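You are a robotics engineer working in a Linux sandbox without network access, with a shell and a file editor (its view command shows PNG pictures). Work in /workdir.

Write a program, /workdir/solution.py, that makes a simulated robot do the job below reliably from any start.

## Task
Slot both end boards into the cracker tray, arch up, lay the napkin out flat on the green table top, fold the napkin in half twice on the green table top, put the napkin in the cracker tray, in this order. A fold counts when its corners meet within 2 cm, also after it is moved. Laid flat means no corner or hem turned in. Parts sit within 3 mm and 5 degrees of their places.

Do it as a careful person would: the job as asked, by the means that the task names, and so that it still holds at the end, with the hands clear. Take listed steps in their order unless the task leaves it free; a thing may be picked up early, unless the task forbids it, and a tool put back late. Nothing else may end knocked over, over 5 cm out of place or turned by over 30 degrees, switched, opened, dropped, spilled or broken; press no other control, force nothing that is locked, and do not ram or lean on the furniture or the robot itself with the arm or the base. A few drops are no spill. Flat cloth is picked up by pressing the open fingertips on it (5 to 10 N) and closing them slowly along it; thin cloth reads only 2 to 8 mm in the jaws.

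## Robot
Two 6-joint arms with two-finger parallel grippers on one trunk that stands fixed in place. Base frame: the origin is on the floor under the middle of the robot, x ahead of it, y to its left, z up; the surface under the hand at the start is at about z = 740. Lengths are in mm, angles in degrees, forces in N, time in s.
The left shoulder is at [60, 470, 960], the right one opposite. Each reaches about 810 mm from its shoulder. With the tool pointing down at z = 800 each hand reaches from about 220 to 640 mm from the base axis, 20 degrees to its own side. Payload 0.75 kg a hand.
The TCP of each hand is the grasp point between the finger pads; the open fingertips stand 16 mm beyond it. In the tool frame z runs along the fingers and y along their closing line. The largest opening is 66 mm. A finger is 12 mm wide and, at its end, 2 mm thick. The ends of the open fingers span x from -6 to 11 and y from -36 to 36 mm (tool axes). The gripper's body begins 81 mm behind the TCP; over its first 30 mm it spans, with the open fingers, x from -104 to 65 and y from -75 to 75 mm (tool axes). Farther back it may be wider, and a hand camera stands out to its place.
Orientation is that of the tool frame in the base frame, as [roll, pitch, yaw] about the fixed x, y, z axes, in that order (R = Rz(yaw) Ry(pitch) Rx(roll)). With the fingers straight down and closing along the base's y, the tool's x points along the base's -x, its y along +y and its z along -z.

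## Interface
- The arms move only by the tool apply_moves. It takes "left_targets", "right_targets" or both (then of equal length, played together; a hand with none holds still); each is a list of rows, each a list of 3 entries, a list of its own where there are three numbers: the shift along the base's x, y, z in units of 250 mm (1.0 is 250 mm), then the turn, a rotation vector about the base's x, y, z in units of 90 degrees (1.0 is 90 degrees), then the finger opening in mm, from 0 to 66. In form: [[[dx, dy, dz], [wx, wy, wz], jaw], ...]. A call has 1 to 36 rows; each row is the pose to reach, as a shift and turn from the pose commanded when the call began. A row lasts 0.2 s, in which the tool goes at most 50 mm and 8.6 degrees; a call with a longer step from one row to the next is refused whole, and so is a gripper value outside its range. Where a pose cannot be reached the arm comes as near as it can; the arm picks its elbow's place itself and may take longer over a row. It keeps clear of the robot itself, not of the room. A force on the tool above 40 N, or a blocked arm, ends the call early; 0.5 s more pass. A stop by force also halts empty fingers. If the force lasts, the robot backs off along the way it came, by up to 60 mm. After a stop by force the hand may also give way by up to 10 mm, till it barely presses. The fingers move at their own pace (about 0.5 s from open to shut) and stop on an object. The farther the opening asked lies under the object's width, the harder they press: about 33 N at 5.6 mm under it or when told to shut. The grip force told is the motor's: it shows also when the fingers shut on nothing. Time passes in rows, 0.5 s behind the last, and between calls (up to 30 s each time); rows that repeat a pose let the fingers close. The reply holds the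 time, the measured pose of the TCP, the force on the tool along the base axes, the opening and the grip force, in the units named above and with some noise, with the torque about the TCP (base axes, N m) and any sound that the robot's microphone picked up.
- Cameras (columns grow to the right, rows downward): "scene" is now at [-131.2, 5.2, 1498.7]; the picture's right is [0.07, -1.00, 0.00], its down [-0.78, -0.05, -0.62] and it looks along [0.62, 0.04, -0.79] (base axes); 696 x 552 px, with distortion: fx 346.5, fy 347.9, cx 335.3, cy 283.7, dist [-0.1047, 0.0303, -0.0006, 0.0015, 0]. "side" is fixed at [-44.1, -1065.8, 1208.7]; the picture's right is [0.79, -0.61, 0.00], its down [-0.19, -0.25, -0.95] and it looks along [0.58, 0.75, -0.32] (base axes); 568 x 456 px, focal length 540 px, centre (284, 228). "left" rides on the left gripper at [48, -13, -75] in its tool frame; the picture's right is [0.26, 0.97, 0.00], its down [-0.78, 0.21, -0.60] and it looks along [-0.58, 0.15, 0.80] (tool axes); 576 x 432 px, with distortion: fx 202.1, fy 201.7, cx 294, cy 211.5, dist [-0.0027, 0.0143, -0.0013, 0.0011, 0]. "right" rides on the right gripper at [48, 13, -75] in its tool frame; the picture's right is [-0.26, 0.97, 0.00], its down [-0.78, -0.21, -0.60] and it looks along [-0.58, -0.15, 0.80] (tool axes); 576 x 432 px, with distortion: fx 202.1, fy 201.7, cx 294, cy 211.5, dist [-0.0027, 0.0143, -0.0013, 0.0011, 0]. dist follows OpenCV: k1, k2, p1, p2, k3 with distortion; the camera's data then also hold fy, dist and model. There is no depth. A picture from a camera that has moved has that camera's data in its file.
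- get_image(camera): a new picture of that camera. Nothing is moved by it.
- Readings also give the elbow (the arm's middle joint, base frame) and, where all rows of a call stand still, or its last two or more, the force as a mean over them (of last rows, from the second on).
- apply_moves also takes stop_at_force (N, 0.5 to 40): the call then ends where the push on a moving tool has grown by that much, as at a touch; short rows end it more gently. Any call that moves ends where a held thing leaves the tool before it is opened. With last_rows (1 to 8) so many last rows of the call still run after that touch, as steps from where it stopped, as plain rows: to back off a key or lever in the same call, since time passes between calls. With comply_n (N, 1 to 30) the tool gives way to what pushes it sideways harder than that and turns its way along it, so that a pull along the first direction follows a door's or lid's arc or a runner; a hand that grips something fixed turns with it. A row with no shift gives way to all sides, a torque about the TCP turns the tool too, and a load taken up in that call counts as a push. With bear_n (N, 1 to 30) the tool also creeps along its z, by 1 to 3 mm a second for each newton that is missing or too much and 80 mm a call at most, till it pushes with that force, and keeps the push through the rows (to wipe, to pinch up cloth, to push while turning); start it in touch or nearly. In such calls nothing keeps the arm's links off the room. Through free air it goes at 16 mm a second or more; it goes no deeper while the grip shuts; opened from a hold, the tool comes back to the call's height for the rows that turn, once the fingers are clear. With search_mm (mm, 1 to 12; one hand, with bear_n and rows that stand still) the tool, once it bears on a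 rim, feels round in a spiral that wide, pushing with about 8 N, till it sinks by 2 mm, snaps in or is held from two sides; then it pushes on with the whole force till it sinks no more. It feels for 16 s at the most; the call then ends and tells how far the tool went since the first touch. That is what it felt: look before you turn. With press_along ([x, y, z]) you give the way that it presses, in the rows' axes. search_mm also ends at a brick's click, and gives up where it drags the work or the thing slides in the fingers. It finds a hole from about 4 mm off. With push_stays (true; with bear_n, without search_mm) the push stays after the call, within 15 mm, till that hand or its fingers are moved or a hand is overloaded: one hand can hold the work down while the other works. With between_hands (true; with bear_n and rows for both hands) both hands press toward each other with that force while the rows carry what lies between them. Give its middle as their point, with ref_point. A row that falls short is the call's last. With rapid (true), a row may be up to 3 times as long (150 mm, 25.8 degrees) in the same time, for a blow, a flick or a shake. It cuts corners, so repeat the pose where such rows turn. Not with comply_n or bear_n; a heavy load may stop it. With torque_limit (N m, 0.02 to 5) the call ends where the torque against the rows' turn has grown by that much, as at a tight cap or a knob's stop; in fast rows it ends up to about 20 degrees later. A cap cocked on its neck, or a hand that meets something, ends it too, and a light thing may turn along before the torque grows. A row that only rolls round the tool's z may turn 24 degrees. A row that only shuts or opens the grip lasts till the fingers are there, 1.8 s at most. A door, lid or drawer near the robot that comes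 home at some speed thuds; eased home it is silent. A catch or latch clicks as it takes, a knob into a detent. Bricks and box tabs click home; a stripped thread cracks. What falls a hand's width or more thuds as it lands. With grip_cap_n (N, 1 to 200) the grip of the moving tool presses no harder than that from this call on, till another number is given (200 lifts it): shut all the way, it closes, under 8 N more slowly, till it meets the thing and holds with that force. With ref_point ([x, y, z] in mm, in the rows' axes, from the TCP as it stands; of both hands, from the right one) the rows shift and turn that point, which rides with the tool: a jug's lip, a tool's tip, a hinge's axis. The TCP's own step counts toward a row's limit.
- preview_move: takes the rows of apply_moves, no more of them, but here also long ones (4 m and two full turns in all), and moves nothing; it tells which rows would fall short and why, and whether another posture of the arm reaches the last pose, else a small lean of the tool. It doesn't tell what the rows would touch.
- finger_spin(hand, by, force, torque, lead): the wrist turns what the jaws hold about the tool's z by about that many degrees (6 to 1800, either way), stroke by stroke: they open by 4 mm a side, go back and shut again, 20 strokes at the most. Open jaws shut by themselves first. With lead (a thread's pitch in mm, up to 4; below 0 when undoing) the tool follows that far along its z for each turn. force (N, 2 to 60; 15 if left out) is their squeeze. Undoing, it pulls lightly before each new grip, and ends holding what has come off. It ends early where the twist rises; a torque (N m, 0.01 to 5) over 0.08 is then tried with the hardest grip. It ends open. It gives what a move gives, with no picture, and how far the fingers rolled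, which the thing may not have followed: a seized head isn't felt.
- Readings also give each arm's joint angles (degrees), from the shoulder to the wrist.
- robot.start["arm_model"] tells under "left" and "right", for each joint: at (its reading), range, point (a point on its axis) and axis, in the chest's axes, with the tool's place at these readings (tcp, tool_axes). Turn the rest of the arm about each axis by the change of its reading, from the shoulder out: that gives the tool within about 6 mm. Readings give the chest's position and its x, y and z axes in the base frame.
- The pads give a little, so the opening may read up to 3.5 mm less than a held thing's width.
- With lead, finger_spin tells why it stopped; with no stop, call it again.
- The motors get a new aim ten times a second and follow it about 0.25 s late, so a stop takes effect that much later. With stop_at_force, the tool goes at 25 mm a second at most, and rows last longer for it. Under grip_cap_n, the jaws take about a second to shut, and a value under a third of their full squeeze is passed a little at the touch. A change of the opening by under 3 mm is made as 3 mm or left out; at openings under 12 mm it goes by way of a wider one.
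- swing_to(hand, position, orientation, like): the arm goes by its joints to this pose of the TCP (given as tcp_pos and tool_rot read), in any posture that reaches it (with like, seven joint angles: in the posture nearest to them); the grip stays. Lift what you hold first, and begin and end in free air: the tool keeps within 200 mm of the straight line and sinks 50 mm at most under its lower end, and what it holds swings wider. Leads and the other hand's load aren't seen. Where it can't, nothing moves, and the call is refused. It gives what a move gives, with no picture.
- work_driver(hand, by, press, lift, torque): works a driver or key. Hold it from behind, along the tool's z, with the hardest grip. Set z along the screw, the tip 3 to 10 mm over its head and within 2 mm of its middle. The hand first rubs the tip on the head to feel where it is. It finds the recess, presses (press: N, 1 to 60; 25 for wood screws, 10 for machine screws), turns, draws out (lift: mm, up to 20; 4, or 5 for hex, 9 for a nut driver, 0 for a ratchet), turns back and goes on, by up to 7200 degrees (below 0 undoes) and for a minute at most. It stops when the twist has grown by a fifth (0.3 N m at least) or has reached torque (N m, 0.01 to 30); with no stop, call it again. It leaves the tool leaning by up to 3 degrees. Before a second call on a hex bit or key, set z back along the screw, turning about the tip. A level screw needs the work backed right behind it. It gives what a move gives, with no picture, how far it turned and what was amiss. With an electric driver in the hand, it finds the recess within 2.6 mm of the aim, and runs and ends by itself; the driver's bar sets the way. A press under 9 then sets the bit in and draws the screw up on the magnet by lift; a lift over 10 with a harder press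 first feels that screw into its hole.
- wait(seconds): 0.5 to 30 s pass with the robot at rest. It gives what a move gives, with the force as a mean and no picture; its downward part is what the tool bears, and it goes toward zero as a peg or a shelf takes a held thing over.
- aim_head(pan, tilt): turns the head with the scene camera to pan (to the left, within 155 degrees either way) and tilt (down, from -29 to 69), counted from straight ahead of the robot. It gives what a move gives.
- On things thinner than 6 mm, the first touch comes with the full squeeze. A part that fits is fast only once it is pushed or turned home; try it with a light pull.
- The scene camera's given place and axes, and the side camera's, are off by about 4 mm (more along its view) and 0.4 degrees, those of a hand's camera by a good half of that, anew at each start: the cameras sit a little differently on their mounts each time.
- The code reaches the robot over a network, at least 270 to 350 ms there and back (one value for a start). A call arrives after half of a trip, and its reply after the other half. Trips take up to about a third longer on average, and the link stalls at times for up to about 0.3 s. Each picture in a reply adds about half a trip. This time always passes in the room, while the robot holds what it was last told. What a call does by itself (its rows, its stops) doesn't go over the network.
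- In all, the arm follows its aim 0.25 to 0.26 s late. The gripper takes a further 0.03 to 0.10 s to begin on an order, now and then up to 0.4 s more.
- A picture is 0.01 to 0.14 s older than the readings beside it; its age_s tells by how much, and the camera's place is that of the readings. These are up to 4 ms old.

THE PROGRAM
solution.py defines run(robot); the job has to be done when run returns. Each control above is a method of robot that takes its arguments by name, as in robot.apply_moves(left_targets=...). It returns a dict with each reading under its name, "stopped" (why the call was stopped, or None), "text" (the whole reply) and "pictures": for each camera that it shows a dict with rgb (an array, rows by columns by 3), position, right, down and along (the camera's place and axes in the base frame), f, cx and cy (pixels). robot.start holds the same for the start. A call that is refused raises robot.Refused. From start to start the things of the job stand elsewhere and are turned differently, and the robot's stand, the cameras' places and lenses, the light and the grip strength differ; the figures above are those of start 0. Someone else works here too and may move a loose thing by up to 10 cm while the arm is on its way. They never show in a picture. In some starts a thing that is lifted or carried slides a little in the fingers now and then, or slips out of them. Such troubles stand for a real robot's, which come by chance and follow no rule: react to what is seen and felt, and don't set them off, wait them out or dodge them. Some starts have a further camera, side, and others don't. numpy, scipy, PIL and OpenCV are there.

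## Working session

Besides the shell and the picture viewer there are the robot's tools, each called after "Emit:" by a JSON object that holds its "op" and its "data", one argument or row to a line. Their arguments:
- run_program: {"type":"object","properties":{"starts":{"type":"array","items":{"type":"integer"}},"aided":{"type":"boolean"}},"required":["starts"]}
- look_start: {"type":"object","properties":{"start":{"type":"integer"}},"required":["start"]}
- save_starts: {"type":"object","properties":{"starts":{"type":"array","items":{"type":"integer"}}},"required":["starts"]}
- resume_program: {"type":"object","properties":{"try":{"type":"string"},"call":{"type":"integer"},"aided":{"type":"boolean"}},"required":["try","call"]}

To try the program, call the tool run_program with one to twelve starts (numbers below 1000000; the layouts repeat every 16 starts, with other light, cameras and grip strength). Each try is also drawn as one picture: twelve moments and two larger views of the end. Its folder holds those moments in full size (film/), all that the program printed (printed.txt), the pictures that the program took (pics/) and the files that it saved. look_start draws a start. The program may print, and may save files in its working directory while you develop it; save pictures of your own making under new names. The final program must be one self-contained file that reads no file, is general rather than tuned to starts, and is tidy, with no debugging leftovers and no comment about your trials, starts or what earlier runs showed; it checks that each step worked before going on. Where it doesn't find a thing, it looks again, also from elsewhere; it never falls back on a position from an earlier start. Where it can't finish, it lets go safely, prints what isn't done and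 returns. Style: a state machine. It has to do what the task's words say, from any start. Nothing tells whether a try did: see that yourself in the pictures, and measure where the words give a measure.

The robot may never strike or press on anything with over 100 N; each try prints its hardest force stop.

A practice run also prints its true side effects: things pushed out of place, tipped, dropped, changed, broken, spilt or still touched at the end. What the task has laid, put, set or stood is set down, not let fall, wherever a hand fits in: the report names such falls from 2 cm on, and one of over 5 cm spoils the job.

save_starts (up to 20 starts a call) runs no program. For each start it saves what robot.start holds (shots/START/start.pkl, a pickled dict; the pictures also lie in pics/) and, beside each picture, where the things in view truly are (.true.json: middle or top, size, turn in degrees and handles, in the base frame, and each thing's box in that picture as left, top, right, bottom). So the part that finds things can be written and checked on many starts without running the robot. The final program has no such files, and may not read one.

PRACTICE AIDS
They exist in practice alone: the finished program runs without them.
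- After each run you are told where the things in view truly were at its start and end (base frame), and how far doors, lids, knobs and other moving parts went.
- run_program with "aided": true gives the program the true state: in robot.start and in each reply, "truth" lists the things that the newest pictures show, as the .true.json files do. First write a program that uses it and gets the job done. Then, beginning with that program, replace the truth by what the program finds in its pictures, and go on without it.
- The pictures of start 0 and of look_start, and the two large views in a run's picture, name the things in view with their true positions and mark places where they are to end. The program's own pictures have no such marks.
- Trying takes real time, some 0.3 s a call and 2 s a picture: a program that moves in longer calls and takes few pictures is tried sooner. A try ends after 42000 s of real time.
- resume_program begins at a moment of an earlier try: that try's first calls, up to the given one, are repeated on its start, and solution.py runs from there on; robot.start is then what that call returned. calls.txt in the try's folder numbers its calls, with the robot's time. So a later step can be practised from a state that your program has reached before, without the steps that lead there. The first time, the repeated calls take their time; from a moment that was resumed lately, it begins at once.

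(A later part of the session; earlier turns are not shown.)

```bash
cd /workdir; grep -n "twisted\|pressed\|funnel\|miss\|shut\|lifted\|haul\|free\|tray (" runs/060_start0/dev.txt | tail -22 | cut -c1-260; echo; grep -l "seated" runs/*/dev.txt | wc -l; grep -h "SETBACK in \(seat\|lift\|take\|fetch_board\|seat_board\|aim\)" runs/*/dev.txt | cut -d']' -f2- | sort | uniq -c; for f in runs/026_start*/dev.txt; do grep -B1 "flaws \(0\.\|1\.[0-4]\)" $f | grep -A1 "open 0.9\|open 1.0" | head -2 | cut -c1-200; done
```

```text
7:[10 t179 r50] lifted 9.1 [('crack', [418.0, -350.0, 761.0], -8.0, 0), ('end b', [611.0, -292.0, 856.0], -101.0, 1), ('end b', [654.0, -301.0, 775.0], -100.0, 0)]
23:[32 t220 r163] lifted 9.1 [('crack', [417.0, -350.0, 761.0], -8.0, 0), ('end b', [402.0, -465.0, 777.0], -8.0, 0), ('end b', [658.0, -302.0, 859.0], -100.0, 1)]
52:[71 t316 r732] pressed (438,-75,4) (446,-74,1) (447,-74,3) (436,-75,3) g16.0/65.7 l tip [ 267.  480. 1063.] F [ 0. -1. -0.] gap 16.0 fl 1.6 r tip [367.  13. 744.] F [-2. -3.  5.] gap 65.7 fl 2.1
53:[73 t320 r790] twisted (383,-104,4) (390,-108,1) (391,-109,4) (381,-103,3) g16.0/65.7 l tip [ 267.  480. 1063.] F [ 1. -1. -1.] gap 16.0 fl 1.6 r tip [389.   5. 806.] F [ 1.  1. -3.] gap 65.7 fl 2.1
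57:[82 t339 r854] funnel (383,-103,4) (390,-108,1) (391,-109,4) (382,-102,3) g16.0/65.9 l tip [ 266.  481. 1064.] F [ 0. -0. -1.] gap 16.0 fl 1.6 r tip [398. -88. 742.] F [ -8. -12.  11.] gap 65.9 fl 2.1
58:[83 t339 r861] miss [ 5.4 -5.7  1.8] -0.27409823859380755
59:[84 t346 r940] shut (387,-94,14) (392,-97,10) (390,-97,11) (388,-90,4) g16.0/4.2 l tip [ 267.  481. 1064.] F [ 1.  0. -0.] gap 16.0 fl 1.6 r tip [392. -80. 741.] F [-6. -8. 10.] gap 4.2 fl 0.9
61:[86 t348 r970] lifted (388,-93,36) (393,-96,28) (391,-96,33) (389,-89,26) g16.0/3.6 l tip [ 267.  481. 1064.] F [ 1. -1. -1.] gap 16.0 fl 1.6 r tip [393. -79. 763.] F [ 0. -1. -3.] gap 3.6 fl 0.9
63:[89 t351 r1014] haul 0 (415,-168,68) (418,-172,59) (418,-171,65) (417,-165,58) g16.0/3.6 l tip [ 267.  481. 1064.] F [ 0. -0. -0.] gap 16.0 fl 1.6 r tip [ 422. -155.  795.] F [ 6.  6. -3.] gap 3.6 fl 0.9
65:[90 t353 r1036] haul 1 (408,-223,98) (411,-226,89) (411,-226,95) (409,-219,88) g16.0/3.6 l tip [ 267.  481. 1064.] F [ 1. -0.  0.] gap 16.0 fl 1.6 r tip [ 414. -210.  824.] F [ 5.  4. -2.] gap 3.6 fl 0.9
67:[92 t355 r1070] haul 2 (418,-294,97) (421,-290,77) (421,-296,94) (419,-290,87) g16.0/3.6 l tip [ 267.  481. 1064.] F [ 1. -0.  0.] gap 16.0 fl 1.6 r tip [ 422. -280.  823.] F [ 5.  4. -2.] gap 3.6 fl 0.9
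69:[94 t358 r1114] haul 3 (435,-361,80) (436,-355,60) (438,-362,76) (434,-357,70) g16.0/3.6 l tip [ 267.  481. 1064.] F [ 1.  0. -0.] gap 16.0 fl 1.6 r tip [ 436. -348.  806.] F [ 4.  3. -2.] gap 3.6 fl 0.9
71:[96 t361 r1167] haul 4 (459,-421,55) (447,-381,10) (461,-420,43) (458,-416,43) g16.0/2.3 l tip [ 267.  481. 1064.] F [-1.  0.  0.] gap 16.0 fl 1.6 r tip [ 459. -408.  782.] F [-1.  0.  1.] gap 2.3 fl 0.9
73:[97 t362 r1198] haul 5 (472,-445,25) (453,-395,9) (473,-443,13) (471,-440,14) g16.0/2.3 l tip [ 267.  481. 1064.] F [ 0. -0.  1.] gap 16.0 fl 1.6 r tip [ 471. -432.  753.] F [-6.  0.  4.] gap 2.3 fl 0.9
74:[100 t367 r1265] free (465,-450,20) (453,-396,9) (466,-446,12) (462,-445,10) g16.0/22.2 l tip [ 267.  481. 1064.] F [ 0. -0.  0.] gap 16.0 fl 1.6 r tip [ 469. -432.  833.] F [ 0.  1. -3.] gap 22.2 fl 0.9
75:[102 t373 r1281] tray (465,-450,20) (453,-396,9) (466,-446,12) (462,-445,10) g16.0/22.2 l tip [ 267.  481. 1064.] F [ 0.  0. -1.] gap 16.0 fl 1.6 r tip [ 266. -519. 1063.] F [-0.  0. -3.] gap 22.2 fl 0.9

14
      8  SETBACK in seat the board did not go into its slot
      1  SETBACK in seat the board has turned too far in the fingers
     13  SETBACK in seat the tray is not where it was
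      8  SETBACK in seat_board the board did not go into its slot
      1  SETBACK in seat_board the board has turned too far in the fingers
      1  SETBACK in seat_board the slot is out of reach
      4  SETBACK in seat_board the tray is not to be seen
     13  SETBACK in seat_board the tray is not where it was
      9  SETBACK in take the fingers did not get hold of the napkin
      1  SETBACK in take the hem is not to be seen from the hand
      2  SETBACK in take the napkin slipped from the fingers
[59 t160 r1177] VIEW (274,216,1) (273,-118,1) (619,-125,5) (621,221,1) top 10 open 0.99 d [334 346 346 347 485 486]
[59 t160 r1177]    cloth [[280, -119], [624, -125], [622, 223], [277, 218]] len [344. 348. 345. 337.] blunt [2. 3. 0. 1.] rag [3. 3. 2. 8.] area 1.02 skew -5 flaws 1.1
[97 t269 r1729] VIEW (269,229,2) (261,-110,1) (608,-110,1) (614,223,1) top 13 open 0.99 d [333 339 345 347 479 485]
[97 t269 r1729]    cloth [[258, -113], [600, -116], [609, 223], [262, 235]] len [342. 339. 347. 349.] blunt [ 2.  5.  3. 12.] rag [4. 9. 2. 9.] area 1.02 skew -2 flaws 1.2
[120 t319 r2167] VIEW (573,340,1) (229,302,1) (264,-40,1) (607,-3,1) top 5 open 1.00 d [344 345 345 346 486 490]
[120 t319 r2167]    cloth [[263, -46], [607, -9], [575, 331], [233, 300]] len [347. 342. 343. 347.] blunt [1. 3. 4. 3.] rag [1. 3. 2. 3.] area 1.03 skew 3 flaws 0.4
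[159 t429 r2629] VIEW (256,189,1) (256,-158,3) (600,-158,1) (595,187,2) top 10 open 1.00 d [339 344 345 347 484 489]
[159 t429 r2629]    cloth [[255, -155], [603, -151], [595, 196], [251, 195]] len [348. 347. 343. 349.] blunt [3. 5. 6. 2.] rag [1. 1. 2. 2.] area 1.04 skew -4 flaws 0.6
[60 t157 r1110] VIEW (244,323,1) (237,-16,1) (578,-21,9) (588,313,1) top 10 open 0.98 d [334 339 341 344 480 481]
[60 t157 r1110]    cloth [[245, -20], [591, -29], [592, 314], [253, 323]] len [345. 342. 339. 342.] blunt [2. 5. 5. 2.] rag [2. 4. 2. 5.] area 1.01 skew -6 flaws 0.6
[75 t196 r1201] VIEW (274,217,1) (278,-112,8) (623,-118,1) (622,222,1) top 15 open 0.97 d [329 340 345 348 480 484]
[75 t196 r1201]    cloth [[284, -117], [627, -127], [620, 222], [281, 217]] len [343. 349. 340. 333.] blunt [4. 8. 3. 0.] rag [ 5.  5.  1. 11.] area 1.00 skew -10 flaws 1.4
```

```bash
cd /workdir; ls runs/060_start0/pics | tail -42 | grep png | tr '\n' ' '; cat dev/hc.py dev/sc.py dev/t37.py dev/t55.py dev/v.py; sed -n 1,12p dev/lab.py | cut -c1-200; cat dev/e17.py
```

```text
118_right.png 119_scene.png 126_right.png 128_scene.png 132_scene.png 146_scene.png 151_left.png 154_scene.png 163_right.png 165_scene.png 170_right.png 172_right.png 175_right.png 177_right.png 178_scene.png 181_scene.png 183_scene.png 185_scene.png 188_right.png 191_right.png 193_scene.png # hand-camera crops of a run: hc.py run_dir hand [n per row]
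import cv2,numpy as np,glob,sys
fs=sorted(glob.glob('/workdir/runs/%s/pics/*_%s.png'%(sys.argv[1],sys.argv[2])))[1:]
n=int(sys.argv[3]) if len(sys.argv)>3 else 4
ims=[cv2.resize(cv2.imread(f)[60:290,150:440],None,fx=1.45,fy=1.45,interpolation=cv2.INTER_CUBIC) for f in fs]
ims+=[ims[0]*0]*(-len(ims)%n)
cv2.imwrite('/workdir/v/a.png',np.vstack([np.hstack(ims[k:k+n]) for k in range(0,len(ims),n)])); print(len(fs))
# crops of scene pictures of a run: sc.py run x y w h [n per row] [first]
import cv2,numpy as np,glob,sys
a=sys.argv; x,y,w,h=map(int,a[2:6]); n=int(a[6]) if len(a)>6 else 3
fs=sorted(glob.glob('/workdir/runs/%s/pics/*_scene.png'%a[1]))[int(a[7]) if len(a)>7 else 0:]
W=1500//n; ims=[cv2.resize(cv2.imread(f)[y:y+h,x:x+w],(W,W*h//w),interpolation=cv2.INTER_CUBIC) for f in fs]
ims+=[ims[0]*0]*(-len(ims)%n)
cv2.imwrite('/workdir/v/a.png',np.vstack([np.hstack(ims[k:k+n]) for k in range(0,len(ims),n)])); print(len(fs))
from v import *
import time,multiprocessing as mp
def pn(poses): return ' '.join('%s%s y%.0f l%.0f%s'%(a.name[0],tip_of(T)[:2].round().astype(int),tool_yaw(T),math.degrees(math.acos(min(-T[2,2],1))),'A'*bool(askew(T))) for a,T in poses.items())
def one(s):
    global next_carry
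    next_carry=lambda *a:0
    g=start_rig(s); sh=g.look(); tray=find_tray(sh,[]); t=Table(sh,tray); arms=(g.left,g.right); home=free_middle(t); out='%d near %d home %s'%(s,t.near,home[:2])
    C=home+np.array([[-1,-1,0],[1,-1,0],[1,1,0],[-1,1,0]])*170; sides=[]
    try:
        for f in (0,1):
            t0=time.time(); poses,ridge,lay,paths=plan_fold(t,arms,C,sides[0] if sides else None); P=Pair(poses)
            w=(P.span+(26,38)[f])/2; a,b=lay.end+12*lay.travel,lay.end-(HALF_HANG+6)*lay.travel
            C=np.array([a-w*lay.across,a+w*lay.across,b+w*lay.across,b-w*lay.across])[::lay.way]
            sides=[rot_z(lay.line-P.line)@x for x in sides]+[-lay.travel]
            out+='\n   F%d %s -> %s trav %.0f run %d (%.0fs)'%(f+1,pn(poses),pn({a:p[-1] for a,p in paths.items()}),bearing(lay.travel),lay.run,time.time()-t0)
    except Setback as e: out+=' FAIL '+str(e)
    return out
if __name__=='__main__':
    with mp.Pool(2) as p: print('\n'.join(p.map(one,[int(a) for a in sys.argv[1:]] or range(16))))
from v import *
for s in range(16):
    T=[t for t in start_truth(s) if t['name']=='cracker tray' and 'centre' in t][0]; c=np.array(T['centre'],float); yaw=T['yaw']
    B=[t for t in start_truth(s) if t['name']=='end board' and 'centre' in t]
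    y=wrap(yaw,90); ex,ey=heading(y),heading(y+90)
    d=lambda p,h='left':round(math.dist(p[:2],SHOULDER[h][:2]))
    print(s,c[:2],'yaw',yaw,'left: near-left',d(c-76*ex+76*ey),'far-left',d(c+90*ex+76*ey),'near-right',d(c-76*ex-76*ey),'| rack',np.mean([b['centre'] for b in B],0)[:2])
from u import *
import re
for f in sorted(glob.glob('/workdir/src/[b-y]_*.py')): exec(compile(open(f).read(),f,'exec'))
def draw(shot,bodies,others=(),k=2,crop=None):
    im=cv2.resize(shot.rgb[:,:,::-1].astype(np.uint8),None,fx=k,fy=k,interpolation=cv2.INTER_CUBIC)
    for c in cv2.findContours(shot.hidden,cv2.RETR_LIST,cv2.CHAIN_APPROX_NONE)[0]: cv2.polylines(im,[c*k],True,(255,128,0),1)
    A=[]
    for b in bodies:
        e=Edges(shot,b,list(bodies)+list(others))
        if not len(e.at): continue
        e.seek_edge(1.5); A.append(e.at)
        for p,w,m in zip(e.at,e.weight/e.density,e.misses()):
            cv2.circle(im,tuple(np.round(((p+.5)*k-.5)*16).astype(int)),14,(255,255,0) if w>.3 and abs(m)<.8 else (0,0,255),-1,cv2.LINE_AA,4)
    if crop and A:
        A=np.vstack(A); a=np.maximum((A.min(0)-crop)*k,0).astype(int); b=((A.max(0)+crop)*k).astype(int); im=im[a[1]:b[1],a[0]:b[0]]
    return im
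class Fake:
    class Refused(Exception): pass
    def __init__(s,start): s.start=start
    def get_image(s,camera): return {'pictures':s.start['pictures']}
def start_rig(s): return Rig(Fake(pickle.load(open(f'/workdir/shots/{s}/start.pkl','rb'))))
def start_truth(s): return json.load(open(f'/workdir/shots/{s}/pics/000_scene.true.json'))['things']
def load_log(run):
    d=glob.glob(f'/workdir/runs/{run}*')[0] if not os.path.isdir(run) else run
    L=pickle.load(open(d+'/log.pkl','rb')); files=sorted(glob.glob(d+'/pics/*.png'))
    by={}
    for f in files: by.setdefault(os.path.basename(f)[:-4].split('_')[1],[]).append(f)
    for cam,fs in by.items():
        ents=[e[2]['pictures'][cam] for e in L if cam in (e[2].get('pictures') or {})]
        for p,f in zip(ents[::-1],fs[::-1]): p['rgb']=cv2.imread(f)[:,:,::-1].copy(); p['file']=f
    return L
class Replay:
    class Refused(Exception): pass
    def __init__(s,L,at=0):
        s.L=L; s.k=at
        s.start=[e[2] for e in L[:at+1] if 'left_tcp_pos' in e[2]][-1]; s.truth=L[at][2].get('truth')
    def thing(s, name): return [t for t in s.truth or [] if t["name"] == name and "centre" in t]
    def __getattr__(s,name):
        def f(**k):
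            s.k+=1; n,_,r,_=s.L[s.k]
            assert n==name,(s.k,n,name)
            if 'refused' in r: raise s.Refused(r['refused'])
            if r.get('truth'): s.truth=r['truth']
            return r
        return f
def restore(rig, path):
    d = pickle.load(open(path, "rb")); rig.head_error = d["head"]; rig.head_doubt=(1.0,0.12)
    for a in (rig.left, rig.right): a.offsets, a.mount, a.side, a.jaw = d["arms"][a.name]
    return d["extra"]
def shot_at(L,k,state=None,**kw):
    g=Rig(Replay(L,k-1))
    if state: restore(g,state)
    cam=L[k][1]['camera']
    return g,g.look(None if cam=='scene' else getattr(g,cam),**kw)
def ticket(name):
    k=0
    while True:
        try: os.mkdir('/tmp/tick_%s_%d'%(name,k)); return k
        except FileExistsError: k+=1
def truec(): return np.array(R.thing('napkin')[0]['own_corners'],float) if R.thing('napkin') else np.array([[460,271,741],[553,-64,741],[555,-66,746],[466,269,741.]])
def hems():
    C=truec(); return [round(math.dist(C[k][:2],C[(k+1)%4][:2])) for k in range(4)]
def trial(J,arm,point,along,gap,force,closing,dip=0,lift=55,back=True):
    H=J.hands; T=min(J.table.stances(arm,point,along),key=lambda o:o[0])[1]
    h0=hems(); H.approach({arm:T},gap)
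    H.bear({arm:[(arm.pose,gap)]*3},force)
wrapm(Hands,'lay_out',lambda r,H,paths,*a:note('laid out',naps()))
wrapm(Hands,'bear',lambda r,H,rows,f:note('  bear',f,*['%s tip %s tilt %.1f gap %.1f'%(a.name[0],a.tip.round(),tilt_of(a.pose),a.gap) for a in rows]))
def closeups(r,J):
    c=J.cloth; s=sum(J.open_sides); order=np.argsort(-(c.corners@s))
    P=sorted(c.corners[order[:2]],key=lambda p:-p[1]) if len(J.open_sides)==1 else [None,c.corners[order[0]]]
    goals={}
    for arm,p in zip(J.arms,P):
        if p is None: continue
        out=bearing(p-SHOULDER[arm.name]); p=p+0.3*(c.middle-p)
        goals[arm]=arm.nearest(viewing_pose(p,p+UP*190-heading(out)*40,out+180,10))
    J.rig.travel(goals,jaw=66)
    for arm in goals: J.rig.look(arm)
    J.park(*J.arms)
wrapm(Job,'check_fold',closeups)
def experiment(R):
    J=Job(R); J.orient(); state='spread'; hangs=0; seq=''
    for k in range(60):
        if state in('hang','smooth'):
            f=J.cloth.flaws(J.table.near)
            if f<1.3 or hangs>=3 and f<2.2: state='fold'; seq+='*'
            elif state=='smooth' and (f>4.5 or len(J.pulled)>1): state='hang'
        if state=='hang':
            hangs+=1
            if hangs>5: break
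        if state=='done' or sum(J.setbacks.values())>2 or state=='spread' and 'f' in seq: break
        seq+={'spread':'','check_fold':'','set_down':'!','smooth':'m','stow':'T'}.get(state,state[0])
        try: state=getattr(J,state)()
        except Setback as e:
            J.setbacks[state]=J.setbacks.get(state,0)+1; state='set_down'
    keepjob(J); print(seq,naps()[-60:])
```

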